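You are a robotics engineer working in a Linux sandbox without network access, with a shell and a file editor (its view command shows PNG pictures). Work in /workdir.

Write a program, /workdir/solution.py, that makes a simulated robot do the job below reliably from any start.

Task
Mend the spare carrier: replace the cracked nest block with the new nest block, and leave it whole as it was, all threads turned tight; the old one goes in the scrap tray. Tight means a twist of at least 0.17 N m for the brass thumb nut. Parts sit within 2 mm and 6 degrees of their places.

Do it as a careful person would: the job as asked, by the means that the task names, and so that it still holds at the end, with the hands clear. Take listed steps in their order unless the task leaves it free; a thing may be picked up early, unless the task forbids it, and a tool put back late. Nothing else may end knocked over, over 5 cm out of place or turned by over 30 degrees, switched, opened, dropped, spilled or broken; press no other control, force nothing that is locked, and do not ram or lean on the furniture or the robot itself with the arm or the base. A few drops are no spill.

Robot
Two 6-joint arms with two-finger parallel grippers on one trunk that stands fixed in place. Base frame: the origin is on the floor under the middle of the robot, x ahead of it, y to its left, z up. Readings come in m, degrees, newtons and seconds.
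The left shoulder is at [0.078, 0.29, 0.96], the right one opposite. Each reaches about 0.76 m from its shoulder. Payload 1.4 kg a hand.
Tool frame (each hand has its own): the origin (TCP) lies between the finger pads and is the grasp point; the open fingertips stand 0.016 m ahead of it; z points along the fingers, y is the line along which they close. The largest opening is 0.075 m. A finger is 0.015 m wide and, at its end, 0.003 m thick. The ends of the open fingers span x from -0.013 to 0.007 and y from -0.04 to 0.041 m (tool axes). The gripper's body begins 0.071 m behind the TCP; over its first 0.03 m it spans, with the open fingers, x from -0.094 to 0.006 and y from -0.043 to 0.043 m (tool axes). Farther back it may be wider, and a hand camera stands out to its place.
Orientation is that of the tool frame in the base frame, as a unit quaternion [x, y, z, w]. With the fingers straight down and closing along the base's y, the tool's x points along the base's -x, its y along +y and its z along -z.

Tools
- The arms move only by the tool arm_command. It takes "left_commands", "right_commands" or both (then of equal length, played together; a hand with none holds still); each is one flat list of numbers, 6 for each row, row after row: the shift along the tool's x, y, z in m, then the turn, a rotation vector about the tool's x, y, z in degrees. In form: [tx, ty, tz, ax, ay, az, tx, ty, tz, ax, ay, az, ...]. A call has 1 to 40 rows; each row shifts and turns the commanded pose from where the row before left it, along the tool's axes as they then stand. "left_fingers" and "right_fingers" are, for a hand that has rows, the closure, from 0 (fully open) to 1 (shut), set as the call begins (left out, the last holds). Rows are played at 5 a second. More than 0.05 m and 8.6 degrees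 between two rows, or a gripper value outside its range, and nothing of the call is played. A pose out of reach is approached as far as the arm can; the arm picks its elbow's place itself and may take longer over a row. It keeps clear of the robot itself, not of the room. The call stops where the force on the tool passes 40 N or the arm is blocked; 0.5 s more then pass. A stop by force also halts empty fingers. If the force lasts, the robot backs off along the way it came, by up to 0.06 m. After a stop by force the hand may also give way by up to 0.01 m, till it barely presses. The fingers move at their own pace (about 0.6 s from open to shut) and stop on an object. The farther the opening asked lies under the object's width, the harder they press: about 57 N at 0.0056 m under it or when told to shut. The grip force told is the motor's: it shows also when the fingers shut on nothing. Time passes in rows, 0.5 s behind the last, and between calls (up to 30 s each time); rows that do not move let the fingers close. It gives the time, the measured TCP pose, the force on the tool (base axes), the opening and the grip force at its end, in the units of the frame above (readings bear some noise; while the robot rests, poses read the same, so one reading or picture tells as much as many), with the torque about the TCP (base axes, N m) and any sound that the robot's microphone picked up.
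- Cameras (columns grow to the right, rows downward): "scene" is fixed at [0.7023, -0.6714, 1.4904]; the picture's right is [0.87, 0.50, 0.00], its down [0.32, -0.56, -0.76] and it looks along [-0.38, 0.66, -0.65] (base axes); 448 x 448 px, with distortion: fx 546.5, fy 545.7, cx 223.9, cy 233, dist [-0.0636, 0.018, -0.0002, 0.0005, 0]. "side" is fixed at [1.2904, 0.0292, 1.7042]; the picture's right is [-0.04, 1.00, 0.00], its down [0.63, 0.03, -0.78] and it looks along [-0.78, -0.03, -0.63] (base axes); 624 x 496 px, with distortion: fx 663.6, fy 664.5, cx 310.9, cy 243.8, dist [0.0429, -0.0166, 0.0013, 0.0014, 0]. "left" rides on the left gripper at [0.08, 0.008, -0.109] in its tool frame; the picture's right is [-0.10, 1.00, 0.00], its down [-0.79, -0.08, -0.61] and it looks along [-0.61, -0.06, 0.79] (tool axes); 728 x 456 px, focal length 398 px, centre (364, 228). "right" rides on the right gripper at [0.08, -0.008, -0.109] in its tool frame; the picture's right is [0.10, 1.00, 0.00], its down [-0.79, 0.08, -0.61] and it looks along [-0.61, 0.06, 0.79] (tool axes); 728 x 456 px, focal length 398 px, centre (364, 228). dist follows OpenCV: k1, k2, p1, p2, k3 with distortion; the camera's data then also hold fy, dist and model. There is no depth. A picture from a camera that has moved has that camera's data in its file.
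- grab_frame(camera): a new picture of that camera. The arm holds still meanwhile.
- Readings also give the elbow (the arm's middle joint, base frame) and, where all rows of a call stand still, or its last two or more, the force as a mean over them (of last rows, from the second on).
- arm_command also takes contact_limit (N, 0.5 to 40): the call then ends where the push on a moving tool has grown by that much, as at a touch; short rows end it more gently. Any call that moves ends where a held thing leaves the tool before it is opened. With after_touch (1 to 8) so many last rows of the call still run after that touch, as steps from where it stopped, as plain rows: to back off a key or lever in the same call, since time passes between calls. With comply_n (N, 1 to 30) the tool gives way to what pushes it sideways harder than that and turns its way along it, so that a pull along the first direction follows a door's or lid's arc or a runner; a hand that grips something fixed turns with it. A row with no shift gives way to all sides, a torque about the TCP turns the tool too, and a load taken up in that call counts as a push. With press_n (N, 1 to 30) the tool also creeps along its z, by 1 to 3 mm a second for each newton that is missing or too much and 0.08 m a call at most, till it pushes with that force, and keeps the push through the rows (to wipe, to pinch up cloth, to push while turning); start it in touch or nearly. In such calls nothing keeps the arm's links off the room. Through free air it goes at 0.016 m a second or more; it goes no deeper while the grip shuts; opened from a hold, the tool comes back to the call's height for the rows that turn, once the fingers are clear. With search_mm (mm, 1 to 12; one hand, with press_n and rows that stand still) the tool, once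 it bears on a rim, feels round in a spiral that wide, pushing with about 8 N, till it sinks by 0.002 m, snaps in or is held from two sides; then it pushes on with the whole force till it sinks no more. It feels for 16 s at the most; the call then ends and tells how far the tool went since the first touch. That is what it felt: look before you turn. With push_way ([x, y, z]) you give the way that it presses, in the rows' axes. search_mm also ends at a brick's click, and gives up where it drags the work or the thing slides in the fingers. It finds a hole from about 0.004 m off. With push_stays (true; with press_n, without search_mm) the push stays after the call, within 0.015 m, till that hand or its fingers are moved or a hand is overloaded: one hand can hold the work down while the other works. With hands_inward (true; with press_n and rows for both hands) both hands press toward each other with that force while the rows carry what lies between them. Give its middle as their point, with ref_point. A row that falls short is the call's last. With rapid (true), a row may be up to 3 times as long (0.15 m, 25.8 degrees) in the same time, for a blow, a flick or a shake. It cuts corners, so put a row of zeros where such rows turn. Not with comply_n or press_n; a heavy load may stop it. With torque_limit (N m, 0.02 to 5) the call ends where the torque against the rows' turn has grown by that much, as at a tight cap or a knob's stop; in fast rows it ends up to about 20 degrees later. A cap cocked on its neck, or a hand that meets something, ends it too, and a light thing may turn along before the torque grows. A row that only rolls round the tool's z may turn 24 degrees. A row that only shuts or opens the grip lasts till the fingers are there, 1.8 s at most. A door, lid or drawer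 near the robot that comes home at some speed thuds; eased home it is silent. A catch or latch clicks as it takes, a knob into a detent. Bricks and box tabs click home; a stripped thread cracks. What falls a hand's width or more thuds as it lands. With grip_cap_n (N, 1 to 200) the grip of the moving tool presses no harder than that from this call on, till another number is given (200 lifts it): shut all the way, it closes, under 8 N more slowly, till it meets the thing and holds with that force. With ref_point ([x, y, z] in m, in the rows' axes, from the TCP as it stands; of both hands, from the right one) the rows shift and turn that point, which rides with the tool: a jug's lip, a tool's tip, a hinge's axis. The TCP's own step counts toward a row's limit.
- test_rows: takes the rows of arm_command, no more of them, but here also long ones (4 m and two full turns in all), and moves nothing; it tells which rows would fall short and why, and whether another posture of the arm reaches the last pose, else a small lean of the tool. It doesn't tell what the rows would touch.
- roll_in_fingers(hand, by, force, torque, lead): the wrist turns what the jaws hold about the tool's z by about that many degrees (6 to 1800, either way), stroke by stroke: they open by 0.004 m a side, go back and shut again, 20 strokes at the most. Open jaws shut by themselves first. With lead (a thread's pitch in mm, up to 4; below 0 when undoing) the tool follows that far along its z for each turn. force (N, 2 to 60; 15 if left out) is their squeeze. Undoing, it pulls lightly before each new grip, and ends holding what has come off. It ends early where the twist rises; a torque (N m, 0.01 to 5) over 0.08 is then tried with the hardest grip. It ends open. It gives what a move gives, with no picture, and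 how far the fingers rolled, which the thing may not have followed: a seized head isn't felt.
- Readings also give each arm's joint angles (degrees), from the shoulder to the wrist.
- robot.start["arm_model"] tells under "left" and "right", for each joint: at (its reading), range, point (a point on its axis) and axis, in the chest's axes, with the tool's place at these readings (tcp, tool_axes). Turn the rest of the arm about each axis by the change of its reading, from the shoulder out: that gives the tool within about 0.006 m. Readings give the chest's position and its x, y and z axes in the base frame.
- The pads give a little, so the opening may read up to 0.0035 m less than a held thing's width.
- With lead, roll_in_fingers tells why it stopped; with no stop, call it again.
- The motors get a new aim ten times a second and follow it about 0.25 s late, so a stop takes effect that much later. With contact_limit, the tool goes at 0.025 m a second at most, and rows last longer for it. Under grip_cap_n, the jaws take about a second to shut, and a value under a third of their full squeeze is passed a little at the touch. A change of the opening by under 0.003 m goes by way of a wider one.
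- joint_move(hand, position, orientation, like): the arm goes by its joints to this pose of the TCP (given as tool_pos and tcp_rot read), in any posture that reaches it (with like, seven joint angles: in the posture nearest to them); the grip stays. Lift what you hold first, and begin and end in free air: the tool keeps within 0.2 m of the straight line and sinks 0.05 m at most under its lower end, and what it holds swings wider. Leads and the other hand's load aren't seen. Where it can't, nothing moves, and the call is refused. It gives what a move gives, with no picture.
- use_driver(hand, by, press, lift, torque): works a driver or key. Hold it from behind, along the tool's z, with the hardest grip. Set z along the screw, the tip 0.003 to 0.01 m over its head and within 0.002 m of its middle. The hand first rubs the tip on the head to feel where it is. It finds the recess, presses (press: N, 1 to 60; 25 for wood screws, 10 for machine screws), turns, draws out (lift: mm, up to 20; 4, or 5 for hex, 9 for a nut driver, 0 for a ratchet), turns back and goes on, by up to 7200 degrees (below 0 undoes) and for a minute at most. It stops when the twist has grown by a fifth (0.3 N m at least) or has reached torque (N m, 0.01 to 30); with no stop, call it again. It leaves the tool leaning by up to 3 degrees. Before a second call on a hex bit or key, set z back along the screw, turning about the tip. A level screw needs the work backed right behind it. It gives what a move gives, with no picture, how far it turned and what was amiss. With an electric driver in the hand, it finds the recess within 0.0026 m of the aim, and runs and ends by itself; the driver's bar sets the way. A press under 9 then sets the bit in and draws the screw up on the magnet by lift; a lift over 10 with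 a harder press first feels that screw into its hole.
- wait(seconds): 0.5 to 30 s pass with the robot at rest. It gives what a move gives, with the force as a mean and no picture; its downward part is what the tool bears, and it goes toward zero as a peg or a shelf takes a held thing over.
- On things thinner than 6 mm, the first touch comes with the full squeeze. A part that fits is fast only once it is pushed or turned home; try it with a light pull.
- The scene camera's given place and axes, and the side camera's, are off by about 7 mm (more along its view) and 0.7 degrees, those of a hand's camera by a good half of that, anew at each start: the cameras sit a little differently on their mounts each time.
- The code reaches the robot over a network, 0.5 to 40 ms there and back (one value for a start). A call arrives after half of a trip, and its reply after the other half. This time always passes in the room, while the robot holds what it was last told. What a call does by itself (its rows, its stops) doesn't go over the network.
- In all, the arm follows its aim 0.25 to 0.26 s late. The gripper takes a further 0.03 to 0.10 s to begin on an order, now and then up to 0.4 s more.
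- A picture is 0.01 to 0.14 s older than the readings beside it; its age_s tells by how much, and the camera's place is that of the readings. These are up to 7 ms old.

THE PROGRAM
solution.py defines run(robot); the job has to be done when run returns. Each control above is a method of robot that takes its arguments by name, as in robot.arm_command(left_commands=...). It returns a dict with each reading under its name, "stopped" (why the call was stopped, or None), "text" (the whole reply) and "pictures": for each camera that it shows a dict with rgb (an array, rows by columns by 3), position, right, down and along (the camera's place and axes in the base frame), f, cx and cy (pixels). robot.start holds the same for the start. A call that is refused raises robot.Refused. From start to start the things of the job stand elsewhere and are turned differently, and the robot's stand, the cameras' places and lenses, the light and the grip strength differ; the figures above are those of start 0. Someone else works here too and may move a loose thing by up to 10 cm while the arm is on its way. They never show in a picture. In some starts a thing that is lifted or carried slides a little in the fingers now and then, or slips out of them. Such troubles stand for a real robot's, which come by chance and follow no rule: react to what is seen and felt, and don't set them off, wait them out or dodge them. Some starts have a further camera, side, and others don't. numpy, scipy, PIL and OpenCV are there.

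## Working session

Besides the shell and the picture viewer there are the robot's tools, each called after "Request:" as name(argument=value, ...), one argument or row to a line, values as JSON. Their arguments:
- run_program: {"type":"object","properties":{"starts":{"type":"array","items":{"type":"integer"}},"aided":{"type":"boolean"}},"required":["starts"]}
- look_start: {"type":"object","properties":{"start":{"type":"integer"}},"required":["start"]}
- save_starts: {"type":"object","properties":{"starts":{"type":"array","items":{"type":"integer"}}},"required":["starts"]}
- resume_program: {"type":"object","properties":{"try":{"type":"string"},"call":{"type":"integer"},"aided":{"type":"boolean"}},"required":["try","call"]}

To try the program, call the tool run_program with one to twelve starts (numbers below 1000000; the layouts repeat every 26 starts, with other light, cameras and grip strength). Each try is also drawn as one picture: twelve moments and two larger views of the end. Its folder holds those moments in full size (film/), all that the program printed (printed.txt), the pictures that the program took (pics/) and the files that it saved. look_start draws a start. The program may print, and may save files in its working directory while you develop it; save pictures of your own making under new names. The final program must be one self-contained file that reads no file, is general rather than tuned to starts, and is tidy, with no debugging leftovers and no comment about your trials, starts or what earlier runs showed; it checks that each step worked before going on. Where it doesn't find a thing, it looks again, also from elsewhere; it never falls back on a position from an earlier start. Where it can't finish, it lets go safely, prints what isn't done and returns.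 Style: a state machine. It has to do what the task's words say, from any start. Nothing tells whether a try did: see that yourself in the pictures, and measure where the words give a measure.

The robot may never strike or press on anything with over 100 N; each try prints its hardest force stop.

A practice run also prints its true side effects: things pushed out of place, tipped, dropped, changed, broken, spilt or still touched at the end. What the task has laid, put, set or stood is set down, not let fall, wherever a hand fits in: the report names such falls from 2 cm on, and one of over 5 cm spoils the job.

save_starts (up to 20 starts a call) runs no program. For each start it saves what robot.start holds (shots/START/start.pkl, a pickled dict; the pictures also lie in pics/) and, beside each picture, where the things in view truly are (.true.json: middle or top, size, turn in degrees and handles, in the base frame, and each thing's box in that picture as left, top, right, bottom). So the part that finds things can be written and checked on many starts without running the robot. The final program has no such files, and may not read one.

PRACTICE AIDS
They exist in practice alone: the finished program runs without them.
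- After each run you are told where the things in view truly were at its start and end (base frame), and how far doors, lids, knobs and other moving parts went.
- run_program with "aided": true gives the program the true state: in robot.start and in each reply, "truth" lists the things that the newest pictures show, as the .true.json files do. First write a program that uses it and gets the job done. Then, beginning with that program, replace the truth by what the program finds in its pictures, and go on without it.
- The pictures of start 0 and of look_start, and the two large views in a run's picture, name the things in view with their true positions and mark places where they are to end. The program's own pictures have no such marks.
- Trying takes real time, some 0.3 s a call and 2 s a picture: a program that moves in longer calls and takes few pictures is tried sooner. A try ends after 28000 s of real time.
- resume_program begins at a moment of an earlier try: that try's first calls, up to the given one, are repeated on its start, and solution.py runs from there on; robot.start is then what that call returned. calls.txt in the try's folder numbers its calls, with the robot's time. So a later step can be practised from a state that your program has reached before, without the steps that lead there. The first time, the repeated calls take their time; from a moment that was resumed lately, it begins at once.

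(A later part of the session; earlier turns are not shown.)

```bash
cd /workdir && sed -n 1,420p dev/core.py
```

```text
from collections import Counter
from types import SimpleNamespace

import cv2
import numpy as np
from scipy.spatial.transform import Rotation

MM = 0.001
TABLE = 0.800
PLATE = TABLE + 0.022
inv = np.linalg.inv


class Trouble(Exception):
    """A step has not worked; the message says what was seen or felt."""


def first(found):
    return next((item for item in found if item is not None), None)


# ---------------------------------------------------------------- poses

def rotation(vector):
    return cv2.Rodrigues(np.asarray(vector, float))[0]


def rotation_vector(matrix):
    return Rotation.from_matrix(matrix).as_rotvec()


def frame(turn, place):
    pose = np.eye(4)
    pose[:3, :3], pose[:3, 3] = turn, place
    return pose


def at(x=0.0, y=0.0, z=0.0, yaw=0.0, pitch=0.0, roll=0.0):
    """A pose from millimetres and degrees."""
    turn = Rotation.from_euler('ZYX', [yaw, pitch, roll], degrees=True).as_matrix()
    return frame(turn, np.array([x, y, z], float) * MM)


def twist(step):
    """A pose from a shift and a rotation vector."""
    return frame(rotation(step[3:]), step[:3])


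def untwist(pose):
    return np.r_[pose[:3, 3], rotation_vector(pose[:3, :3])]


def nudged(pose, step):
    """The pose shifted and turned about its own origin, in the outer axes."""
    return frame(rotation(step[3:]) @ pose[:3, :3], pose[:3, 3] + step[:3])


def gap(pose, goal):
    """The step that nudges pose into goal."""
    return np.r_[goal[:3, 3] - pose[:3, 3], rotation_vector(goal[:3, :3] @ pose[:3, :3].T)]


def apply(pose, points):
    return np.asarray(points) @ pose[:3, :3].T + pose[:3, 3]


def offset(pose, origin):
    """Where a pose lies from another, in that one's axes: millimetres and degrees."""
    step = untwist(inv(origin) @ pose)
    return np.r_[step[:3] / MM, np.degrees(step[3:])]


def heading(pose):
    return np.degrees(np.arctan2(pose[1, 0], pose[0, 0]))


def wrap(angle, period=360.0):
    return (angle + period / 2) % period - period / 2


def spread(shift, lift, tilt, yaw):
    """Standard deviations of a pose, from millimetres and degrees."""
    return np.r_[np.array([shift, shift, lift]) * MM, np.radians([tilt, tilt, yaw])]


# ---------------------------------------------------------------- outlines of the things

class Outline:
    """Edge points of a thing, and the solids that hide what lies behind it (given in mm).

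    A point may have a side that is the brighter, and a side from which alone it is an edge."""

    def __init__(self, parts=()):
        self.points, self.tangents, self.bright, self.facing = (np.zeros((0, 3)) for _ in range(4))
        self.boxes, self.discs, self.parts = [], [], list(parts)
        for shape, pose in parts:
            self.add(apply(pose, shape.points) / MM, *(v @ pose[:3, :3].T for v in (shape.tangents, shape.bright, shape.facing)))

    def add(self, points, tangents, bright, facing=(0, 0, 0)):
        self.points = np.vstack([self.points, points * MM])
        self.tangents = np.vstack([self.tangents, np.broadcast_to(tangents, points.shape)])
        self.bright = np.vstack([self.bright, np.broadcast_to(bright, points.shape)])
        self.facing = np.vstack([self.facing, np.broadcast_to(facing, points.shape)])

    def line(self, a, b, step=2.5, bright=(0, 0, 0), facing=(0, 0, 0)):
        a, b = np.array(a, float), np.array(b, float)
        length = np.linalg.norm(b - a)
        count = max(1, round(length / step))
        self.add(a + np.outer((np.arange(count) + 0.5) / count, b - a), (b - a) / length, bright, facing)

    def rect(self, x0, x1, y0, y1, z, bright=0, step=2.5, facing=0):
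        """bright and facing: 1 for the inside, -1 for the outside."""
        corners = np.array([(x0, y0, z), (x1, y0, z), (x1, y1, z), (x0, y1, z)], float)
        for a, b in zip(corners, np.roll(corners, 1, axis=0)):
            inward = np.sign(corners.mean(0) - (a + b) / 2) * (a == b) * (1, 1, 0)
            self.line(a, b, step, bright * inward, facing * inward)

    def posts(self, x, y, z0, z1):
        """The four upright edges of a box round the origin."""
        for corner in ((x, y), (x, -y), (-x, y), (-x, -y)):
            self.line((*corner, z0), (*corner, z1), step=2)

    def circle(self, x, y, z, radius, bright=0, count=16):
        angles = np.arange(count) * 2 * np.pi / count
        out = np.c_[np.cos(angles), np.sin(angles), np.zeros(count)]
        self.add(np.array([x, y, z]) + radius * out, np.cross([0, 0, 1], out), -bright * out)

    def box(self, x0, x1, y0, y1, z0, z1):
        self.boxes.append(np.sort(np.array([(x0, y0, z0), (x1, y1, z1)]) * MM, axis=0))

    def disc(self, x, y, z0, z1, radius):
        self.discs.append(np.array([x, y, z0, z1, radius]) * MM)

    def hides(self, points, eye, skin=0.0002):
        rays = eye - points
        rays[np.abs(rays) < 1e-9] = 1e-9
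        hidden = np.zeros(len(points), bool)
        for shape, pose in self.parts:
            hidden |= shape.hides(apply(inv(pose), points), apply(inv(pose), eye))
        for low, high in self.boxes:
            a, b = (low + skin - points) / rays, (high - skin - points) / rays
            hidden |= np.maximum(a, b).min(1) > np.minimum(a, b).max(1).clip(0)
        for x, y, z0, z1, radius in self.discs:
            aside = points[:, :2] - (x, y)
            square, mixed = (rays[:, :2] ** 2).sum(1), (aside * rays[:, :2]).sum(1)
            root = np.sqrt((mixed ** 2 - square * ((aside ** 2).sum(1) - (radius - skin) ** 2)).clip(0))
            a, b = (z0 + skin - points[:, 2]) / rays[:, 2], (z1 - skin - points[:, 2]) / rays[:, 2]
            enter = np.maximum((-mixed - root) / square, np.minimum(a, b)).clip(0)
            hidden |= np.minimum((-mixed + root) / square, np.maximum(a, b)) > enter
        return hidden


STUD = 52.0
STRAP_FOOT, STRAP_TOP, NUT_HEIGHT = 10.0, 22.0, 14.0
PINS = ((-12, 30), (12, -30))


def carrier_outline():
    """Origin: the middle of the plate's top; y runs along the straps; the label is at -x."""
    shape = Outline()
    shape.rect(-79.7, 79.7, -79.7, 79.7, -1.2, -1, 4, facing=1)
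    shape.rect(-79.7, 79.7, -79.7, 79.7, -15.2, -1, 4, facing=-1)
    shape.box(-79, 79, -79, 79, -15, -1.2)
    shape.rect(-70.6, -57.4, -32.15, 32.15, 0.1, 1)
    for end in (-1, 1):
        shape.box(-15, 15, 66 * end, 79 * end, 0, 10)
        for y in (66 * end, 79 * end):
            shape.line((-12, y, 10), (12, y, 10), 1.5)
        for side in (-1, 1):
            shape.circle(66 * side, 66 * end, 0.3, 6, 1, 20)
            shape.box(12 * side, 15 * side, 66 * end, 79 * end, 0, 14)
            shape.line((15 * side, 66 * end, 0), (15 * side, 79 * end, 0), 1.5, (-side, 0, 0))
            for x, facing in ((12, side), (15, -side)):
                shape.line((x * side, 66 * end, 14), (x * side, 79 * end, 14), 1.5, facing=(facing, 0, 0))
            for y in (66 * end, 79 * end):
                shape.line((15 * side, y, 0), (15 * side, y, 14), 1.5)
    return shape


def block_outline():
    """Origin: the middle of the block's foot; y runs along it."""
    shape = Outline()
    shape.rect(-20, 20, -37, 37, 0, 1)
    shape.box(-20, 20, -37, 37, 0, 10)
    shape.rect(-20, 20, -22, 22, 24)
    shape.box(-20, 20, -22, 22, 9, 24)
    shape.rect(-15.9, 15.9, -21.9, 21.9, 28)
    shape.rect(-13.5, 13.5, -19.5, 19.5, 28)
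    shape.rect(-7, 7, -12, 12, 24.1, -1, 2)
    shape.posts(20, 37, 0, 10)
    shape.posts(20, 22, 10, 24)
    for end, (x, y) in zip((1, -1), PINS):
        shape.line((-20, 37 * end, 10), (20, 37 * end, 10))
        shape.circle(x, y, 10, 3.3, -1, 12)
        shape.box(13.5 * end, 15.9 * end, -21.9, 21.9, 23, 28)
        shape.box(-15.9, 15.9, 19.5 * end, 21.9 * end, 23, 28)
        for side in (-1, 1):
            shape.line((20 * side, 22 * end, 10), (20 * side, 37 * end, 10))
    return shape


def strap_outline():
    """Origin: the middle of the strap's underside, on the stud; y runs along it."""
    shape = Outline()
    shape.rect(-10, 10, -26, 26, 12, 0, 1.5)
    shape.rect(-10, 10, -26, 26, 0.2, 0, 2.5)
    shape.posts(10, 26, 0, 12)
    shape.box(-10, 10, -26, 26, 0, 12)
    return shape


def nut_outline():
    """Origin: the middle of the nut's underside."""
    shape = Outline()
    shape.circle(0, 0, 13.3, 12, 0, 48)
    shape.circle(0, 0, 0.5, 12, 0, 48)
    shape.circle(0, 0, 14, 3.3, -1, 16)
    shape.disc(0, 0, 0, 13.3, 12)
    return shape


def tray_outline():
    """The scrap tray. Origin: the middle of its foot; y runs along it."""
    shape = Outline()
    for side in (-1, 1):
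        for inset, z in ((0, 31.5), (3, 31.5), (0, 1.5)):
            shape.line(((62 - inset) * side, -66, z), ((62 - inset) * side, 66, z), step=4)
            shape.line((-53, (75 - inset) * side, z), (53, (75 - inset) * side, z), step=4)
        shape.box(59 * side, 62 * side, -72, 72, 0, 31.5)
        shape.box(-59, 59, 72 * side, 75 * side, 0, 31.5)
    shape.box(-61, 61, -74, 74, 0, 4)
    return shape


CARRIER, BLOCK, STRAP, NUT, TRAY = carrier_outline(), block_outline(), strap_outline(), nut_outline(), tray_outline()
HUES = {'yellow': (36.5, 66), 'brown': (23.5, 36.5), 'orange': (10, 27)}
FINGERTIP = 14.5


def finger_corners(opening, side):
    """Tip (inner, outer), kink, shoulder, the tip's far corner, and the pad's far end, in tool axes."""
    corners = np.array([(6.1, -0.2, 15.2), (6.1, 2.73, 15.2), (6.39, 7.42, -12.08),
                        (6.13, 21.46, -45), (-8.22, -0.2, 13.5), (-45.9, 1.84, -30)])
    return (corners + (0, opening / 2, 0)) * (1, side, 1)


def finger_outline(opening):
    shape = Outline()
    for side in (-1, 1):
        corners = finger_corners(opening, side)
        for a, b, step in ((0, 1, 1), (1, 2, 2), (2, 3, 2.2), (0, 4, 3), (4, 5, 3)):
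            shape.line(corners[a], corners[b], step)
    return shape


# ---------------------------------------------------------------- pictures

PLAN_CELL = 2.0
PLAN = np.arange(0.1, 0.85, PLAN_CELL * MM), np.arange(-0.65, 0.65, PLAN_CELL * MM)


class View:
    """A picture with its camera's pose; outlines are searched for and fitted in it."""

    def __init__(self, picture):
        self.rgb = np.ascontiguousarray(picture['rgb'], np.uint8)
        axes = np.array([picture['right'], picture['down'], picture['along']]).T
        self.pose = frame(Rotation.from_matrix(axes).as_matrix(), picture['position'])
        self.focal = np.array([picture['f'], picture.get('fy', picture['f'])])
        self.centre = np.array([picture['cx'], picture['cy']])
        if picture.get('dist') is not None:
            lens = np.array([[self.focal[0], 0, self.centre[0]], [0, self.focal[1], self.centre[1]], [0, 0, 1]])
            self.rgb = cv2.undistort(self.rgb, lens, np.array(picture['dist'], float))
        self.lab = cv2.GaussianBlur(cv2.cvtColor(self.rgb.astype(np.float32) / 255, cv2.COLOR_RGB2Lab), (0, 0), 0.7)
        self.free = np.zeros(self.rgb.shape[:2], np.uint8)
        self.free[3:-3, 3:-3] = 1
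        self.edge_maps = {}

    def project(self, points):
        """Pixels of points that are given in the camera's axes."""
        return points[..., :2] / points[..., 2:].clip(0.01) * self.focal + self.centre

    def cells(self, pixels):
        rows, columns = self.free.shape
        whole = np.rint(pixels).astype(int)
        return whole[..., 1].clip(0, rows - 1), whole[..., 0].clip(0, columns - 1)

    def mask_fingers(self, mount, opening):
        cover = np.zeros_like(self.free)
        cover[380:] = 1
        for side in (-1, 1):
            corners = self.project(apply(inv(mount), finger_corners(opening, side) * MM))
            tip, outer, kink, shoulder, far, end = corners
            polygon = [far, tip, outer, kink, shoulder, 3 * shoulder - 2 * kink, 3 * end - 2 * far]
            cv2.fillPoly(cover, [np.rint(polygon).astype(np.int32)], 1)
        self.free[cv2.dilate(cover, np.ones((9, 9), np.uint8)) > 0] = 0

    def colour(self, name):
        """For each pixel: 1 where it has the named colour."""
        hue, saturation, value = cv2.split(cv2.cvtColor(
            cv2.GaussianBlur(self.rgb, (0, 0), 0.7).astype(np.float32) / 255, cv2.COLOR_RGB2HSV))
        low, high = HUES[name]
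        return ((hue > low) & (hue < high) & (value > 0.12) & (self.free > 0)) * ((saturation - 0.3) / 0.1).clip(0, 1)

    def share_of(self, name, pose, points, others=()):
        """The share of these points of a thing (mm) that show the named colour, hidden ones aside."""
        points = apply(pose, np.array(points) * MM)
        for solid, place in others:
            points = points[~solid.hides(apply(inv(place), points), apply(inv(place), self.pose[:3, 3]))]
        cells = self.cells(self.project(apply(inv(self.pose), points)))
        return float(self.colour(name)[cells].sum() / max(1, self.free[cells].sum()))

    def patches(self, name, height, area):
        """Places of patches of a colour on a level plane, those nearest to the area (square mm) first."""
        grid = np.dstack([*np.meshgrid(*PLAN, indexing='ij'), np.full((len(PLAN[0]), len(PLAN[1])), height)])
        pixels = self.project(apply(inv(self.pose), grid)).clip(-9, 9999).astype(np.float32)
        plan = cv2.remap(self.colour(name).astype(np.float32), pixels, None, cv2.INTER_LINEAR)
        mask = cv2.morphologyEx((plan > 0.5).astype(np.uint8), cv2.MORPH_CLOSE, np.ones((3, 3)))
        mask = cv2.morphologyEx(mask, cv2.MORPH_OPEN, np.ones((3, 3)))
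        found = []
        for contour in cv2.findContours(mask, cv2.RETR_EXTERNAL, cv2.CHAIN_APPROX_SIMPLE)[0]:
            misfit = abs(np.log((cv2.contourArea(cv2.convexHull(contour)) * PLAN_CELL ** 2 + 1) / area))
            if misfit < 1.4:
                column, row = cv2.minAreaRect(contour)[0]
                found.append((misfit, (PLAN[0][0] + row * PLAN_CELL * MM, PLAN[1][0] + column * PLAN_CELL * MM)))
        return [place for _, place in sorted(found)]

    def unhidden(self, shape, pose, others):
        clear = ((apply(inv(pose), self.pose[:3, 3]) - shape.points) * shape.facing).sum(1) >= 0
        for solid, place in [(shape, pose), *others]:
            back = inv(place)
            clear &= ~solid.hides(apply(back @ pose, shape.points), apply(back, self.pose[:3, 3]))
        return clear

    def normals(self, shape, pose, chosen):
        """Pixels of the chosen edge points, their normals, and the side that should be the brighter."""
        local = inv(self.pose) @ pose
        points = shape.points[chosen]
        pixels = self.project(apply(local, points))
        along = self.project(apply(local, points + 1e-4 * shape.tangents[chosen])) - pixels
        normals = along[:, ::-1] * (-1, 1) / (np.linalg.norm(along, axis=1, keepdims=True) + 1e-12)
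        brighter = self.project(apply(local, points + 1e-4 * shape.bright[chosen])) - pixels
        return pixels, normals, np.sign((brighter * normals).sum(1))

    def edges(self, blur):
        """For each of eight directions: how much of an edge lies across it near each pixel."""
        if blur not in self.edge_maps:
            dx, dy = cv2.Sobel(self.lab, -1, 1, 0) / 8, cv2.Sobel(self.lab, -1, 0, 1) / 8
            angles = np.arange(8) * np.pi / 8
            across = np.array([np.linalg.norm(dx * np.cos(a) + dy * np.sin(a), axis=2) for a in angles], np.float32)
            clean = (across - 1.5 * np.roll(across, 4, axis=0) - 0.2).clip(0)
            round_kernel = cv2.getStructuringElement(cv2.MORPH_ELLIPSE, (2 * blur - 1,) * 2)
            maps = [cv2.GaussianBlur(cv2.dilate(e / (e + 1.5), round_kernel), (0, 0), 0.7 * blur) for e in clean]
            maps = np.array(maps)
            self.edge_maps[blur] = (maps - 0.6 * maps.mean(0) - 0.05) * self.free
        return self.edge_maps[blur]

    def search(self, shape, poses, reach=0.0, step=1.5, blur=2, others=(), keep=1):
        """The best matches among the poses, each also shifted by up to reach (mm) along its x and y."""
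        line = np.arange(-int(reach / step), int(reach / step) + 1) * step * MM
        shifts = np.array([(x, y, 0) for x in line for y in line])
        maps, found = self.edges(blur), []
        sparse = np.arange(len(shape.points)) % (1 + len(shape.points) // 400) == 0
        for pose in poses:
            chosen = self.unhidden(shape, pose, others) & sparse
            normals = self.normals(shape, pose, chosen)[1]
            channel = np.rint(np.arctan2(normals[:, 1], normals[:, 0]) * 8 / np.pi).astype(int) % 8
            local = inv(self.pose) @ pose
            points = apply(local, shape.points[chosen])[None] + (shifts @ local[:3, :3].T)[:, None]
            scores = maps[(channel, *self.cells(self.project(points.astype(np.float32))))].sum(1)
            found.append((scores.max(), pose @ frame(np.eye(3), shifts[scores.argmax()])))
        return [pose for _, pose in sorted(found, key=lambda item: -item[0])[:keep]]

    def nearest_edges(self, pixels, normals, brighter, radius):
        """How far along its normal each point's edge lies (pixels), and how distinct that edge is."""
        steps = np.arange(-radius - 1, radius + 1.01, 0.5)
        profile = 0
        for aside in (-1.5, 0, 1.5):
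            grid = (pixels + aside * normals[:, ::-1] * (-1, 1))[:, None] + steps[:, None] * normals[:, None]
            profile = profile + cv2.remap(self.lab, grid.astype(np.float32), None, cv2.INTER_LINEAR) / 3
        change = profile[:, 2:] - profile[:, :-2]
        size = np.linalg.norm(change, axis=2) * (change[..., 0] * brighter[:, None] >= 0)
        before, middle, after, steps = size[:, :-2], size[:, 1:-1], size[:, 2:], steps[2:-2]
        strength = middle / (middle + 4) * ((middle >= before) & (middle > after) & (middle > 1))
        best = np.arange(len(size)), (strength * np.exp(-0.5 * (steps / (0.8 * radius)) ** 2)).argmax(1)
        bend = np.minimum(before[best] - 2 * middle[best] + after[best], -1e-6)
        return steps[best[1]] + (0.25 * (before[best] - after[best]) / bend).clip(-0.25, 0.25), strength[best]

    def fit(self, shape, pose, sigma, radii=(6, 4, 3, 2, 2), others=(), prior=None):
        """Fits the outline to the picture's edges, held near the prior pose by sigma.

        Gives the pose, the share of the visible outline that lies on edges, and its number of points."""
        back = inv(pose if prior is None else prior)
        for radius in radii:
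            chosen = self.unhidden(shape, pose, others)
            chosen &= self.free[self.cells(self.project(apply(inv(self.pose) @ pose, shape.points)))] > 0
            if chosen.sum() < 8:
                return pose, 0.0, 0
            pixels, normals, brighter = self.normals(shape, pose, chosen)
            offsets, weights = self.nearest_edges(pixels, normals, brighter, radius)
            targets, own = pixels + offsets[:, None] * normals, shape.points[chosen]
            for turn in range(6):
                local = inv(self.pose) @ pose
                points = apply(local, own)
                miss = ((targets - self.project(points)) * normals).sum(1)
                slope = np.c_[normals, -(normals * points[:, :2]).sum(1) / points[:, 2]]
                slope = (slope * self.focal[0] / points[:, 2:]) @ local[:3, :3]
                slope = np.c_[slope, np.cross(own, slope)]
                trust = weights / (1 + (miss / max(0.6, 0.5 * radius * 0.7 ** turn)) ** 2) ** 2
                normal = slope.T @ (slope * trust[:, None]) + np.diag(sigma ** -2.0)
                pose = pose @ twist(np.linalg.solve(normal, slope.T @ (trust * miss) - untwist(back @ pose) / sigma ** 2))
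        return pose, float(((np.abs(miss) < 0.9) & (weights > 0.25)).mean()), int(chosen.sum())

    def match(self, shape, poses, reach, sigma, others=()):
        """Searches and then fits; gives the best of the fits."""
        scale = self.focal[0] * MM / np.linalg.norm(poses[0][:3, 3] - self.pose[:3, 3])
        step = 2.0 if reach > 10 else 1.0
        blur = int(np.clip(round(0.6 * step * scale), 1, 3))
        starts = self.search(shape, poses, reach, step, blur, others, keep=3)
        radii = (3 * blur + 1, 2 * blur + 1, blur + 1, 2, 2)
```

```bash
cd /workdir && sed -n 420,730p dev/core.py
```

```text
        radii = (3 * blur + 1, 2 * blur + 1, blur + 1, 2, 2)
        return max((self.fit(shape, start, sigma, radii, others) for start in starts), key=lambda fit: fit[1] * fit[2] ** 0.5)


def level(place, height, yaw=0.0):
    """An upright pose at a place on the bench (m)."""
    return frame(at(yaw=yaw)[:3, :3], (place[0], place[1], height))


def levelled(pose, height):
    return level(pose[:2, 3], height, heading(pose))


# ---------------------------------------------------------------- an arm

class Chain:
    """The kinematics of the six moving joints."""
    JOINTS = [0, 1, 3, 4, 5, 6]

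    def __init__(self, start, hand):
        model, chest = start['arm_model'][hand], frame(np.array(start['chest axes']).T, start['chest position'])
        self.zero = np.radians(model['at'])[self.JOINTS]
        self.limits = np.radians(model['range'])[self.JOINTS]
        self.limits[5] *= 0.95
        self.points = apply(chest, model['point'])[self.JOINTS]
        axes = (np.array(model['axis']) @ chest[:3, :3].T)[self.JOINTS]
        self.axes = axes / np.linalg.norm(axes, axis=1, keepdims=True)
        tool = chest @ frame(np.array(model['tool_axes']).T, model['tcp'])
        self.tool = frame(Rotation.from_matrix(tool[:3, :3]).as_matrix(), tool[:3, 3])

    def forward(self, joints):
        """The tool's pose and its Jacobian."""
        moved, points, axes = np.eye(4), np.zeros((6, 3)), np.zeros((6, 3))
        for i, (point, axis) in enumerate(zip(self.points, self.axes)):
            points[i], axes[i] = apply(moved, point), moved[:3, :3] @ axis
            turn = rotation(axis * (joints[i] - self.zero[i]))
            moved = moved @ frame(turn, point - turn @ point)
        pose = moved @ self.tool
        return pose, np.vstack([np.cross(axes, pose[:3, 3] - points).T, axes.T])

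    def spare(self, joints):
        """The least angle (degrees) between a joint and its limit."""
        return np.degrees(np.minimum(joints - self.limits[:, 0], self.limits[:, 1] - joints).min())

    def solve(self, goal, joints):
        for _ in range(40):
            pose, jacobian = self.forward(joints)
            miss = gap(pose, goal)
            if np.abs(miss).max() < 1e-5:
                return joints
            step = np.linalg.solve(jacobian.T @ jacobian + 1e-5 * np.eye(6), jacobian.T @ miss)
            joints = joints + step * min(1, 0.3 / np.abs(step).max())
        return None


class Arm:
    """Moves a hand to true poses: allows for the joints' friction and for the error of their readings."""
    FRICTION = np.radians([0.48, 3.1, 0.8, 0.68, 0.7, 0.65])  # the shoulder's is for a metre of reach
    PLAY = np.radians([0.16, 0, 0, 0, 0, 0])
    SAG = np.radians([0, -0.2, -0.15, 0, 0, 0])
    SMALLEST = np.radians([0.08, 0.7, 0.2, 0.12, 0.12, 0.4])
    STRAIGHTEST = 35.0
    JOINT_ERROR = np.radians([1.2, 1.2, 1.2, 1.5, 1.5, 2.0])
    LOOSE_ERROR = spread(2.5, 2.5, 0.4, 0.4)

    def __init__(self, robot, hand):
        self.robot, self.hand = robot, hand
        self.chain = Chain(robot.start, hand)
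        self.joints, self.sticking = np.zeros(6), np.zeros((2, 6))
        self.errors = np.zeros(15)
        self.doubt = np.diag(np.r_[self.JOINT_ERROR, self.LOOSE_ERROR, np.ones(3)] ** 2)
        self.note(robot.start)
        self.command, self.last_look = self.read, self.joints
        self.mount = inv(self.read) @ View(robot.start['pictures'][hand]).pose
        self.nominal_mount, self.mount_share, self.astray = self.mount, 0.0, True
        self.calibrate(robot.start['pictures'][hand])

    def note(self, reply):
        self.reply = reply
        self.note_pose(frame(Rotation.from_quat(reply[self.hand + '_tcp_rot']).as_matrix(), reply[self.hand + '_tool_pos']))
        self.opening = reply[self.hand + '_opening'] / MM
        self.gripping = reply[self.hand + '_finger_force'] > 5
        self.moment = np.array(reply[self.hand + '_moment'])

    def note_pose(self, read):
        rough = np.radians(self.reply[self.hand + '_joint angles'])[Chain.JOINTS]
        self.read, self.motors = read, first((self.chain.solve(read, rough), rough))
        self.come_from(self.joints)

    def come_from(self, joints):
        """Within its play, a joint stays behind its motor on the side that it came from."""
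        self.joints = np.clip(joints, self.motors - self.PLAY, self.motors + self.PLAY)

    def correction(self, joints):
        return self.chain.forward(joints)[1] @ self.errors[:6] + self.errors[6:12]

    @property
    def pose(self):
        return nudged(self.chain.forward(self.joints)[0], self.correction(self.joints))

    def joints_for(self, goal, near):
        """The joint readings at which the tool truly stands at the goal, or None."""
        for _ in range(2):
            near = self.chain.solve(nudged(goal, -self.correction(near)), near)
            if near is None:
                break
        return near

    def learn(self, carrier, seen, moved):
        """Kalman update of the reading errors from the carrier as seen; gives the carrier's level pose."""
        keep = np.exp(-np.linalg.norm((self.joints - self.last_look) * (1, 1, 1, 1, 1, 0.3)) / 2 - 0.02)
        self.last_look = self.joints
        before = self.pose
        in_tool = inv(before) @ seen
        fade = np.r_[np.ones(6), np.full(6, keep), np.ones(3)]
        noise = np.r_[np.zeros(6), self.LOOSE_ERROR ** 2 * (1 - keep ** 2), np.ones(3) if moved else spread(0.3, 0, 0, 0.1)[[0, 1, 5]] ** 2]
        self.errors[12:] = 0
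        self.errors, self.doubt = self.errors * fade, self.doubt * np.outer(fade, fade) + np.diag(noise)
        gain = None
        for _ in range(3):
            tool = self.pose
            seen = tool @ in_tool
            placed = nudged(carrier, np.r_[self.errors[12:14], 0, 0, 0, self.errors[14]])
            if gain is None:
                lever = np.eye(6)
                lever[:3, 3:] = np.cross(np.eye(3), seen[:3, 3] - tool[:3, 3]).T
                slope = np.c_[lever @ self.chain.forward(self.joints)[1], lever, -np.eye(6)[:, [0, 1, 5]]]
                total = slope @ self.doubt @ slope.T + np.diag(spread(0.1, 0.2, 0.15, 0.1) ** 2)
                gain, prior = self.doubt @ slope.T @ inv(total), self.errors
                self.doubt = self.doubt - gain @ slope @ self.doubt
            self.errors = prior + gain @ (gap(seen, placed) + slope @ (self.errors - prior))
        return nudged(carrier, np.r_[self.errors[12:14], 0, 0, 0, self.errors[14]])

    def look(self):
        picture = self.robot.grab_frame(camera=self.hand)['pictures'][self.hand]
        if self.mount_share < 0.85 and self.opening > 70:
            self.calibrate(picture)
        view = View(picture)
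        self.note_pose(view.pose @ inv(self.nominal_mount))
        view.pose = self.pose @ self.mount
        view.mask_fingers(self.mount, self.opening)
        return view

    def calibrate(self, picture):
        """Finds where the camera truly sits on the hand, from the outline of the fingers."""
        view = View(picture)
        view.pose = np.eye(4)
        shape = Outline([(finger_outline(self.opening), inv(self.nominal_mount))])
        starts = view.search(shape, [at(z=z) for z in np.arange(-15, 15.1, 1.5)], 9, 0.6, 1, keep=3)
        for start in starts:
            shift, share, _ = view.fit(shape, start, spread(3, 5, 0.3, 0.3), (4, 3, 2, 2), prior=np.eye(4))
            if share > self.mount_share:
                self.mount, self.mount_share = self.nominal_mount @ inv(shift), share

    def posture(self, goal):
        """The joints for a pose, with the elbow up and the wrist unflipped, or None."""
        side, (x, y) = (1 if self.hand == 'left' else -1), goal[:2, 3] - self.chain.points[0, :2]
        swivel = np.arctan2(-side * y, x)
        roll = np.radians(wrap(side * (heading(goal) - 180) + np.degrees(swivel)))
        joints = self.joints_for(goal, np.array([swivel, 0.6, 1.3, 0.9, 1.57, np.clip(roll, -2, 2)]))
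        return joints if joints is not None and self.chain.spare(joints) > 0 else None

    def room(self, *goals):
        """The least angle (degrees) that a joint has to spare at any of these poses."""
        least = 90.0
        for goal in goals:
            joints = self.posture(goal)
            if joints is None:
                return -90.0
            least = min(least, self.chain.spare(joints), np.degrees(joints[2]) - self.STRAIGHTEST)
        return least

    def send(self, commands, **options):
        """Plays one row for each commanded pose. Rows are rounded here, so that the command stays known exactly."""
        rows, last = [], self.command
        for command in commands:
            whole, origin = gap(last, command), last
            size = max(np.linalg.norm(whole[:3]) / 0.045, np.linalg.norm(whole[3:]) / np.radians(8.3))
            parts = int(size / (3 if options.get('rapid') else 1)) + 1
            for part in range(parts):
                step = untwist(inv(last) @ nudged(origin, whole * (part + 1) / parts))
                shift, turn = step[:3].round(4), np.degrees(step[3:]).round(1)
                last = last @ twist(np.r_[shift, np.radians(turn)])
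                rows.append((np.r_[shift, turn], last))
        for begin in range(0, len(rows), 40):
            batch = rows[begin:begin + 40]
            options[self.hand + '_commands'] = [float(value) for row, _ in batch for value in row]
            self.note(self.robot.arm_command(**options))
            self.command = batch[-1][1]
            if self.reply['stopped'] or 'out of reach' in self.reply['text']:
                self.command, self.astray = self.read, True
                raise Trouble('the %s arm stopped short: %s' % (self.hand, self.reply['stopped'] or 'out of reach'))

    def anchor(self):
        """Tells the arm, in free air, an absolute pose, so that its command is known exactly."""
        goal = self.read
        self.note(self.robot.joint_move(
            hand=self.hand, position=goal[:3, 3].tolist(), like=list(self.reply[self.hand + '_joint angles']),
            orientation=Rotation.from_matrix(goal[:3, :3]).as_quat().tolist()))
        self.command, self.astray = goal, False

    def lead(self):
        """How far the commanded joints are ahead of the read ones."""
        commanded = self.chain.solve(self.command, self.joints)
        return np.zeros(6) if commanded is None else commanded - self.joints

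    def friction(self, joints):
        reach = np.linalg.norm(self.chain.forward(joints)[0][:2, 3] - self.chain.points[0, :2])
        return self.FRICTION * (1, reach, 1, 1, 1, 1)

    def lag(self, joints):
        """The lead at which each joint moves backward (first row) and forward (second row)."""
        return (self.sticking + [[-1], [1]]) * self.friction(joints) + self.SAG

    def follow(self, path, rest=1, **options):
        """Plays a path of joint readings, each joint's command leading by its friction."""
        joints, lead, commands = self.joints, self.lead(), []
        for after in path:
            lead = np.clip(lead + 4 * (after - joints), *self.lag(after))
            joints = after
            commands.append(self.chain.forward(joints + lead)[0])
        self.send(commands + commands[-1:] * rest, **options)
        if len(path) > 4:
            self.come_from(path[-4])

    def move(self, *goals, pace=20.0, swing=7.5, **options):
        """Goes straight through the goals, by at most pace (mm) and swing (degrees) a row."""
        path, last = [self.joints], self.pose
        for goal in goals:
            whole = gap(last, goal)
            parts = int(max(np.linalg.norm(whole[:3]) / MM / pace, np.degrees(np.linalg.norm(whole[3:])) / swing)) + 1
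            for part in range(parts):
                path.append(self.joints_for(nudged(last, whole * (part + 1) / parts), path[-1]))
                if path[-1] is None:
                    raise Trouble('a pose is out of reach of the %s arm' % self.hand)
            last = goal
        self.follow(path[1:], rapid=swing > 8, **options)

    def raised(self, joints, height):
        """The joints with the shoulder lifted, where need be, till the tool is at that height."""
        joints = joints.copy()
        for _ in range(2):
            pose, jacobian = self.chain.forward(joints)
            joints[1] += max(0, height - pose[2, 3] - self.correction(joints)[2]) / min(jacobian[2, 1], -0.15)
        return joints

    def travel(self, goal):
        """Goes by the joints from one place in free air to another, in an arch."""
        target, start = self.posture(goal), self.pose
        if target is None:
            raise Trouble('a pose is out of reach of the %s arm' % self.hand)
        distance = np.linalg.norm(goal[:3, 3] - start[:3, 3])
        parts = int(max(distance / 0.04, np.abs(target - self.joints).max() / np.radians(12), 2)) + 1
        path = []
        for share in np.arange(1, parts + 1) / parts:
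            arch = min(0.04, 0.3 * distance) * min(1, 4 * share, 4 * (1 - share))
            height = start[2, 3] + share * (goal[2, 3] - start[2, 3]) + arch
            path.append(self.raised(self.joints + share * (target - self.joints), height))
        self.follow(path, rest=2, rapid=True)

    def miss(self, goal):
        return gap(self.pose, goal)

    def settle(self, goal, across=1.0, along=1.5, tries=6, axis=(0, 0, 1)):
        """Works the tool to the goal, to within so many mm across and along an axis.

        Only those joints are moved that have far enough to go; how hard they stick is learnt on the way."""
        weights = np.array([1, 1, 0.7, 0.04, 0.04, 0.06])
        self.sticking *= 0.8
        for _ in range(tries):
            miss = self.miss(goal)
            if np.linalg.norm(np.cross(miss[:3], axis)) < across * MM and abs(miss[:3] @ axis) < along * MM \
                    and np.linalg.norm(miss[3:]) < np.radians(1.5 * across):
                return
            before, jacobian = self.joints, self.chain.forward(self.joints)[1] * weights[:, None]
            used = np.ones(6, bool)
            while True:
                step = np.zeros(6)
                step[used] = np.linalg.lstsq(jacobian[:, used], miss * weights, rcond=None)[0]
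                worth = np.where(used, np.abs(step) / self.SMALLEST, np.inf)
                if worth.min() >= 1 or used.sum() == 1:
                    break
                used[worth.argmin()] = False
            way, lag, friction = ((step > 0).astype(int), np.arange(6)), self.lag(before), self.friction(before)
            rest = np.clip(self.lead(), lag.mean(0) - friction / 2, lag.mean(0) + friction / 2)
            self.send([self.chain.forward(before + np.where(used, step + lag[way], rest))[0]])
            self.sticking[way] += used * 0.5 * np.clip(before + step - self.joints, -0.008, 0.008) / friction
            self.sticking = self.sticking.clip(-1, 1)

    def jaws(self, opening, force=200.0):
        """Sets the fingers to an opening (mm), pressing with at most that force; a wound-up wrist is eased first."""
        lead = self.lead()
        if np.abs(lead[3:]).max() > np.radians(2):
            self.send([self.chain.forward(self.joints + np.clip(lead, *self.lag(self.joints)))[0]])
        closure = float(np.clip(1 - opening / 75.0, 0, 1))
        self.send([self.command], grip_cap_n=force, **{self.hand + '_fingers': closure})


def lifted(pose, height):
    return nudged(pose, [0, 0, height * MM, 0, 0, 0])


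def grip_pose(x, y, z, yaw, pitch=0.0, roll=0.0):
    """The tool with the middle of its fingertips at a point (mm), fingers down, the camera toward -x at yaw 0.

    With a pitch the fingers point away from the camera's side."""
    return at(x, y, z, yaw, -pitch, roll) @ at(pitch=180) @ at(1.0, 0, -FINGERTIP)
```

```bash
cd /workdir && sed -n 1,470p dev/job.py
```

```text
from core import *


# ---------------------------------------------------------------- what is known of the bench

BLOCK_FACES = [(x, y, 24) for x in (-18, -11, 11, 18) for y in (-18, -9, 0, 9, 18)]
TRAY_FLOOR = [(x, y, 4) for x in (-45, 0, 45) for y in (-58, -29, 0, 29, 58)]
TRAY_FLOOR_HEIGHT = 4.0
OLD, NEW = 'brown', 'yellow'


def forward_of(pose, direction=0.0):
    """The pose of a thing that looks the same when turned by half a turn, with its x nearer to the direction."""
    return pose if abs(wrap(heading(pose) - direction)) <= 90 else pose @ at(yaw=180)


class Bench:
    """Finds the things in pictures, and keeps the poses of the carrier and its parts."""

    def __init__(self, robot):
        self.robot = robot
        self.cameras = [name for name in ('scene', 'side') if name in robot.start['pictures']]
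        self.carrier, self.known = None, {}
        self.parts = {'block': (BLOCK, np.eye(4))}
        for end in (1, -1):
            self.parts['strap', end] = STRAP, at(0, end * STUD, STRAP_FOOT)
            self.parts['nut', end] = NUT, at(0, end * STUD, STRAP_TOP)
        self.unsure = set()

    def overviews(self):
        for name in self.cameras:
            yield View(self.robot.grab_frame(camera=name)['pictures'][name])

    def solids(self, but=None):
        """The carrier and its parts as they stand, for hiding what lies behind them."""
        parts = [(shape, self.carrier @ pose) for name, (shape, pose) in self.parts.items() if name != but]
        return [(CARRIER, self.carrier)] + parts

    def assembly(self):
        """The outline of the carrier with those parts whose place is certain."""
        shape = Outline([(CARRIER, np.eye(4))] + [part for name, part in self.parts.items() if name not in self.unsure])
        shape.parts += [self.parts[name] for name in self.unsure if name in self.parts]
        return shape

    def spot_carrier(self, view):
        """The carrier anywhere in a picture, starting from patches that may be a nut or the old block."""
        shape = self.assembly()
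        seeds = [(place, (-STUD, STUD)) for place in view.patches('yellow', PLATE + 0.03, 700)[:6]]
        seeds += [(place, (0,)) for place in view.patches(OLD, PLATE + 0.02, 2400)[:3]]
        for place, shifts in seeds:
            poses = [level(place, PLATE, yaw) @ at(y=y) for yaw in range(-90, 90, 5) for y in shifts]
            pose, share, count = view.match(shape, poses, 12, spread(10, 8, 2, 3))
            if share > 0.55 and count > 200:
                return pose
        return None

    def see(self, arm, view=None, held=()):
        """A picture from the hand, by which the carrier's pose and the arm's errors are put right."""
        view, shape, pose = view or arm.look(), self.assembly(), None
        known = self.known.get(arm.hand)
        if known is not None:
            pose, share, count = view.match(shape, [known @ at(z=z) for z in (-3, 0, 3)], 7, spread(5, 4, 1, 1.5), held)
        if known is None or share < 0.55 or count < 80:
            near = self.carrier if known is None else known
            poses = [near @ at(z=z, yaw=yaw) for yaw in range(-12, 13, 3) for z in (-15, -5, 5, 15)]
            pose, share, count = view.match(shape, poses, 46, spread(20, 15, 4, 5), held)
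            if share < 0.55 or count < 120:
                pose = self.spot_carrier(view)
        if pose is None:
            self.known.pop(arm.hand, None)
            raise Trouble('the carrier is not where it was last seen')
        moved = known is None or (np.abs(offset(pose, known))[[0, 1, 5]] > (6, 6, 2.5)).any()
        if moved and known is not None:
            self.known.clear()
        self.carrier = self.known[arm.hand] = arm.learn(levelled(pose, PLATE) if moved else known, pose, moved)
        view.pose = self.carrier @ inv(pose) @ view.pose
        return view

    def nut_rise(self, view, end):
        """How far (mm) a nut stands above its seat."""
        others = self.solids(('nut', end))
        poses = [self.carrier @ at(0, end * STUD, STRAP_TOP + rise) for rise in np.arange(-1, 9, 0.5)]
        start = view.search(NUT, poses, blur=1, others=others)[0]
        pose, share, count = view.fit(NUT, start, spread(0.1, 3, 0.1, 0.01), (3, 2, 2), others)
        if share < 0.5 or count < 25:
            raise Trouble('a thumb nut is not seen on its stud')
        height = offset(pose, self.carrier)[2]
        self.parts['nut', end] = NUT, at(0, end * STUD, height)
        return height - STRAP_TOP

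    def fit_strap(self, view, end, states, blur):
        """Fits of a strap, begun from the likeliest of some angles and heights: share, count, angle, height."""
        others = self.solids(('strap', end))
        poses = [self.carrier @ self.strap_pose(end, *state) for state in states]
        for start in view.search(STRAP, poses, blur=blur, others=others, keep=5):
            pose, share, count = view.fit(STRAP, start, spread(0.4, 1.5, 1.5, 3), (2 * blur, blur + 1, 2, 2), others)
            local = inv(self.carrier) @ pose
            yield share, count, wrap(end * heading(local) - 60, 180) + 60, local[2, 3] / MM

    def strap_state(self, view, end):
        """How far (degrees) a strap's heel is swung toward the robot, and its height (mm) over the plate."""
        states = [(angle, height) for angle in range(-30, 150, 2) for height in self.strap_rests(angle)]
        share, count, angle, height = max(self.fit_strap(view, end, states, 2), key=lambda fit: fit[0] * fit[1] ** 0.5)
        if share < 0.5 or count < 25:
            raise Trouble('a strap clamp is not seen on its stud')
        self.parts['strap', end] = STRAP, self.strap_pose(end, angle, height)
        return angle, height

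    def held_strap_height(self, view, end, angle, height):
        """The height of a strap that the fingers hold near an angle and a height; that height if they hide it."""
        states = [(angle + turn, height + rise) for turn in range(-6, 7, 2) for rise in range(-4, 5)]
        share, count, _, seen = max(self.fit_strap(view, end, states, 1))
        return seen if share > 0.5 and count >= 15 else height

    @staticmethod
    def strap_rests(angle):
        """The heights at which a strap may lie: on its support, on the support's lugs, or on the plate."""
        return [height for height, low, high in ((10, -8, 8), (14, -30, -2), (14, 2, 80), (0, 70, 110),
                                                 (10, 70, 80), (14, 100, 150)) if low <= angle <= high]

    @staticmethod
    def strap_pose(end, angle, height):
        """A strap's pose on the carrier, with y toward its heel."""
        return at(0, end * STUD, height, end * angle + (0 if end > 0 else 180))

    def block_near(self, view, colour, poses, reach, sigma):
        pose, share, count = view.match(BLOCK, poses, reach, sigma, self.solids('block'))
        return pose if share > 0.52 and count > 60 and view.share_of(colour, pose, BLOCK_FACES) > 0.5 else None

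    def spot_block(self, view, colour, near=None):
        """A loose block anywhere in a picture, standing on the bench, in a tray or on the carrier."""
        places = view.patches(colour, TABLE + 0.02, 4200)[:5]
        if near is not None:
            places = sorted(places + [near[:2, 3]], key=lambda place: np.linalg.norm(place - near[:2, 3]))
        heights = TABLE + 0.003, TABLE + 0.014, PLATE + 0.003
        return first(self.block_near(view, colour, [level(place, z, yaw) for yaw in range(-90, 90, 6) for z in heights],
                                     24, spread(10, 10, 6, 4)) for place in places)

    def tray_near(self, view, poses, reach, others=()):
        pose, share, count = view.match(TRAY, poses, reach, spread(10, 3, 1, 3), self.solids() + list(others))
        found = share > 0.36 and count > 40 and view.share_of('orange', pose, TRAY_FLOOR, others) > 0.5
        return levelled(pose, TABLE) if found else None

    def spot_tray(self, view):
        return first(self.tray_near(view, [level(place, TABLE, yaw) for yaw in range(-90, 90, 4)], 20)
                     for place in view.patches('orange', TABLE + 0.02, 21000)[:2])


# ---------------------------------------------------------------- the job

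LOOSE = 5.3         # mm that a nut is undone: the strap clears its lugs and the nut stays on the thread
PITCH = 1.0         # mm of a nut's thread
TIGHT = 0.17        # N m
NUT_GRIP, UNDO_GRIP, STRAP_GRIP, BLOCK_GRIP = 30.0, 45.0, 55.0, 50.0
SWUNG = 89.0        # degrees that a strap is swung to free the block
CARRY = 16.5        # mm over the plate at which a block passes above the pins and below the loosened nuts
LANE = -55.0        # x of the free strip along the front of the plate
HOVER = 58.0        # mm over the plate at which the fingertips clear everything on the carrier
ROOM = 5.0          # degrees that every joint keeps from its limit
OWN_HAND = {1: 'left', -1: 'right'}


class Nut:
    """A thumb nut's height over its seat: its turns are counted, and pictures check the count."""

    def __init__(self):
        self.rise, self.tight, self.excess = 0.0, True, np.zeros(3)

    def turned(self, angle):
        self.rise += angle / 360 * PITCH

    def seen(self, rise):
        """Pictures overrule the count only as far as two of the last three differ from it beyond their own error."""
        self.excess = np.r_[self.excess[1:], rise - self.rise]
        change = np.median(self.excess) - np.clip(np.median(self.excess), -0.5, 1.1)
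        self.rise, self.excess = self.rise + change, self.excess - change


class Job:
    """The state machine. Each state looks first, does one step, checks it and names the next state."""
    TRIES = 6
    CARRYING = 'scrap', 'seat', 'hand_over'

    def __init__(self, robot):
        self.robot, self.bench = robot, Bench(robot)
        self.arms = {hand: Arm(robot, hand) for hand in ('left', 'right')}
        self.arm, self.parked = self.arms['left'], set()
        self.nuts, self.end, self.wanted = {1: Nut(), -1: Nut()}, 1, OLD
        self.block, self.tray, self.in_hand = None, None, None
        self.left_to_do = ['free the cracked block', 'put it in the scrap tray', 'seat the new block',
                           'clamp it and tighten the nuts']
        self.state, self.visits = 'survey', Counter()

    def run(self):
        while self.state != 'finish':
            self.step()
        self.guarded(self.let_go)
        for arm in self.arms.values():
            self.guarded(self.park, arm)
        print('Not done: %s.' % '; '.join(self.left_to_do) if self.left_to_do else 'The carrier is mended.')

    def step(self):
        key = self.state, self.end, self.wanted
        self.visits[key] += 1
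        try:
            self.state = getattr(self, self.state)() if self.visits[key] <= self.TRIES else 'finish'
        except (Trouble, self.robot.Refused) as trouble:
            print('%s: %s' % (key[0], trouble))
            if self.state in self.CARRYING and self.holds_block() and self.visits[key] % 2:
                return
            self.guarded(self.let_go)
            self.guarded(self.back_off, self.arm)
            if self.arm.astray:
                self.guarded(self.park, self.arm)
            if self.state in self.CARRYING:
                self.state = 'pick'

    def guarded(self, action, *arguments):
        for _ in range(2):
            try:
                return action(*arguments)
            except (Trouble, self.robot.Refused) as trouble:
                print('%s: %s' % (action.__name__, trouble))

    def done(self, step):
        if step in self.left_to_do:
            self.left_to_do.remove(step)

    # ------------------------------------------------------------ getting about

    @property
    def carrier(self):
        return self.bench.known.get(self.arm.hand, self.bench.carrier)

    @property
    def nut(self):
        return self.nuts[self.end]

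    def holds_block(self):
        return self.in_hand is not None and self.arm.gripping and 40 < self.arm.opening < 46.5

    def let_go(self):
        """Sets a held block down on whatever lies below it, and frees the fingers."""
        arm = self.arm
        if self.holds_block():
            for _ in range(12):
                before = arm.pose
                arm.move(lifted(before, -9), pace=3)
                if before[2, 3] - arm.pose[2, 3] < 3 * MM:
                    break
            self.block = arm.pose @ self.in_hand
        self.in_hand = None
        if arm.gripping:
            arm.jaws(arm.opening + (4 if arm.opening < 21 else 12))

    @staticmethod
    def back_off(arm):
        """Lifts a hand that is low till it clears the things on the bench."""
        rise = (PLATE - arm.pose[2, 3]) / MM + HOVER + FINGERTIP
        if rise > 5 and arm.posture(lifted(arm.pose, rise)) is not None:
            arm.move(lifted(arm.pose, rise), pace=10)
        elif rise > 5:
            arm.follow([arm.raised(arm.joints, arm.pose[2, 3] + rise * MM * part / 6) for part in range(1, 7)])

    def park(self, arm):
        if arm.hand not in self.parked:
            side = 1 if arm.hand == 'left' else -1
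            self.back_off(arm)
            arm.travel(grip_pose(250, 470 * side, 1000, 30 * side, 12))
            self.parked.add(arm.hand)
            if arm.astray:
                self.guarded(arm.anchor)

    def use(self, hand):
        """Makes way for an arm; one that has not seen the carrier yet looks at it from well above."""
        self.park(self.arms['left' if hand == 'right' else 'right'])
        self.parked.discard(hand)
        self.arm = self.arms[hand]
        for attempt in range(3):
            if hand in self.bench.known:
                break
            if attempt:
                self.park(self.arm)
                self.parked.discard(hand)
                self.find_carrier()
            self.view_from_above(self.bench.carrier, (0, 35, -35)[attempt])
            self.guarded(self.bench.see, self.arm)
        if hand not in self.bench.known:
            raise Trouble('the %s hand does not see the carrier' % hand)
        return self.arm

    def view_from_above(self, thing, turn=0.0):
        """Brings the open hand to where its camera looks down on a thing."""
        arm = self.arm
        x, y = thing[:2, 3] - arm.chain.points[0, :2]
        facing = level(thing[:2, 3], PLATE, np.degrees(np.arctan2(y, x)))
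        pose = first(pose for ahead in (15, -25, -65, -105, -145) for pitch in (12, 22)
                     for pose in [facing @ grip_pose(ahead, 0, 95, turn, pitch)] if arm.room(pose) > ROOM)
        if pose is None:
            raise Trouble('the %s hand cannot get near enough to look' % arm.hand)
        if arm.opening < 70:
            arm.jaws(75)
        arm.travel(pose)

    def find_carrier(self):
        pose = first(self.bench.spot_carrier(view) for view in self.bench.overviews())
        if pose is not None:
            self.bench.carrier = levelled(pose, PLATE)
        return pose is not None

    # ------------------------------------------------------------ states

    def survey(self):
        """Finds the carrier, from the fixed cameras or else by looking along the bench."""
        for arm in self.arms.values():
            self.park(arm)
        if not self.find_carrier():
            pose = first(self.bench.spot_carrier(view) for view in self.sweep())
            if pose is None:
                raise Trouble('the carrier is not to be seen')
            self.bench.carrier = levelled(pose, PLATE)
        return 'loosen'

    def sweep(self):
        """Pictures from the hands, from several places over the bench."""
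        for hand, side in (('left', 1), ('right', -1)):
            self.park(self.arms['left' if hand == 'right' else 'right'])
            self.parked.discard(hand)
            self.arm = self.arms[hand]
            self.arm.jaws(75)
            for yaw in (-40, -10, 20):
                self.arm.travel(at(0, 300 * side, 0, yaw * side) @ grip_pose(420, 0, 980, 0, 15))
                yield self.arm.look()

    def loosen(self):
        """Undoes a thumb nut as far as its thread safely allows."""
        self.nut.tight = False
        grasp = self.reach_nut(1)
        self.run_nut(grasp, LOOSE)
        self.leave_nut(grasp)
        return 'swing_out' if self.wanted == OLD else 'swing_in'

    def swing_out(self):
        """Lifts a strap out of its support and lays it crosswise beside the block."""
        self.swing(SWUNG, 0.0)
        if self.end > 0:
            self.end = -1
            return 'loosen'
        self.done('free the cracked block')
        self.block = self.carrier
        return 'pick'

    def pick(self):
        """Takes the wanted block, wherever it is, with a hand that can also bring it to its goal."""
        bench = self.bench
        if self.wanted == OLD:
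            self.find_tray()
        if 'block' in bench.parts:
            self.block = self.carrier @ bench.parts['block'][1]
        else:
            self.find_block()
        if self.wanted == OLD and self.in_tray(self.block):
            return self.scrapped()
        if self.wanted == NEW and self.seated(self.block):
            return self.new_seated()
        hand, pitch, turn, direct = self.plan_pick()
        arm = self.use(hand)
        if 'block' in bench.parts:
            self.block = self.carrier @ bench.parts['block'][1]
        arm.jaws(58)
        self.block = forward_of(self.block, turn)
        arm.travel(self.over(self.block, pitch))
        self.block = forward_of(self.see_block(), turn)
        arm.move(lifted(self.block_grip(self.block, pitch), 18))
        arm.settle(lifted(self.block_grip(self.block, pitch), 18), 1.5, 3)
        self.block = forward_of(self.see_block(), turn)
        grip = self.block_grip(self.block, pitch)
        arm.move(grip, pace=5)
        arm.settle(grip, 2, 1.5, 3)
        arm.jaws(0, BLOCK_GRIP)
        bench.parts.pop('block', None)
        self.in_hand = inv(arm.pose) @ self.block
        if not self.holds_block():
            raise Trouble('the fingers shut to %.0f mm, not on the block' % arm.opening)
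        raised = level(self.block[:2, 3], max(self.block[2, 3] + 0.006, PLATE + CARRY * MM), heading(self.block))
        self.carry(raised, pace=4)
        self.measure_in_hand(arm.look())
        arm.settle(raised @ inv(self.in_hand), 2.5, 2, 3)
        return 'hand_over' if not direct else 'scrap' if self.wanted == OLD else 'seat'

    def scrap(self):
        """Sets the cracked block down in the scrap tray."""
        arm = self.arm
        for _ in range(3):
            spot = self.spot_in_tray(arm, self.tray, self.in_hand)
            if spot is None:
                raise Trouble('the scrap tray is out of reach')
            above = level(spot[:2, 3], PLATE + 0.021, heading(spot))
            self.carry(*self.route(above))
            view = arm.look()
            self.measure_in_hand(view)
            tray = self.bench.tray_near(view, [self.tray @ at(yaw=yaw) for yaw in range(-12, 13, 3)], 30,
                                        [(BLOCK, arm.pose @ self.in_hand)])
            before, self.tray = self.tray, tray
            if tray is None:
                self.find_tray()
            if np.linalg.norm(self.tray[:2, 3] - before[:2, 3]) < 0.04:
                break
        spot = self.spot_in_tray(arm, self.tray, self.in_hand)
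        if spot is None:
            raise Trouble('the scrap tray is out of reach')
        self.carry(level(spot[:2, 3], above[2, 3], heading(spot)), lifted(spot, 6), pace=6)
        self.set_down(spot)
        self.block = self.bench.spot_block(arm.look(), OLD, spot)
        if self.block is None or not self.in_tray(self.block):
            raise Trouble('the cracked block is not seen in the scrap tray')
        return self.scrapped()

    def scrapped(self):
        self.done('put it in the scrap tray')
        self.wanted, self.block = NEW, None
        return 'pick'

    def hand_over(self):
        """Sets the block down on the front of the plate, where either hand can take it."""
        spot = self.carrier @ at(LANE)
        self.carry(*self.route(lifted(spot, CARRY)))
        self.see_held()
        spot = self.carrier @ at(LANE)
        self.carry(lifted(spot, 6), pace=5)
        self.set_down(spot)
        return 'pick'

    def seat(self):
        """Slides the new block in under the nuts and lowers it on to the two pins."""
        arm = self.arm
        self.carry(*self.route(self.carrier @ at(LANE, 0, CARRY)))
        self.see_held()
        self.hold_at(at(-36, 0, CARRY), 1.5)
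        for _ in range(4):
            self.hold_at(at(0, 0, CARRY), 1.5)
            for _ in range(4):
                self.see_held()
                miss = offset(arm.pose @ self.in_hand, self.carrier)
                if np.hypot(*miss[:2]) + 0.55 * abs(miss[5]) < 0.9 and miss[2] < 12.5:
                    break
                self.hold_at(at(0, 0, 10.5), 0.45)
            if self.press_home():
                break
        else:
            self.carry(self.carrier @ at(0, 0, CARRY), self.carrier @ at(LANE, 0, CARRY), pace=6)
            raise Trouble('the new block does not go on to the pins')
        self.set_down(self.carrier)
        view = self.bench.see(arm)
        self.block = self.bench.block_near(view, NEW, [self.carrier @ at(z=z) for z in (0, 4, 8)], 5, spread(3, 4, 4, 3))
        if self.block is None or not self.seated(self.block):
            raise Trouble('the new block is not seen sitting flat on the pins')
        return self.new_seated()

    def new_seated(self):
        self.bench.parts['block'] = BLOCK, np.eye(4)
        self.done('seat the new block')
        self.end = 1
        return 'swing_in'

    def swing_in(self):
        """Lifts a strap, swings its toe over the block and lowers its heel into the support."""
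        self.swing(0.0, STRAP_FOOT)
        return 'tighten'
```

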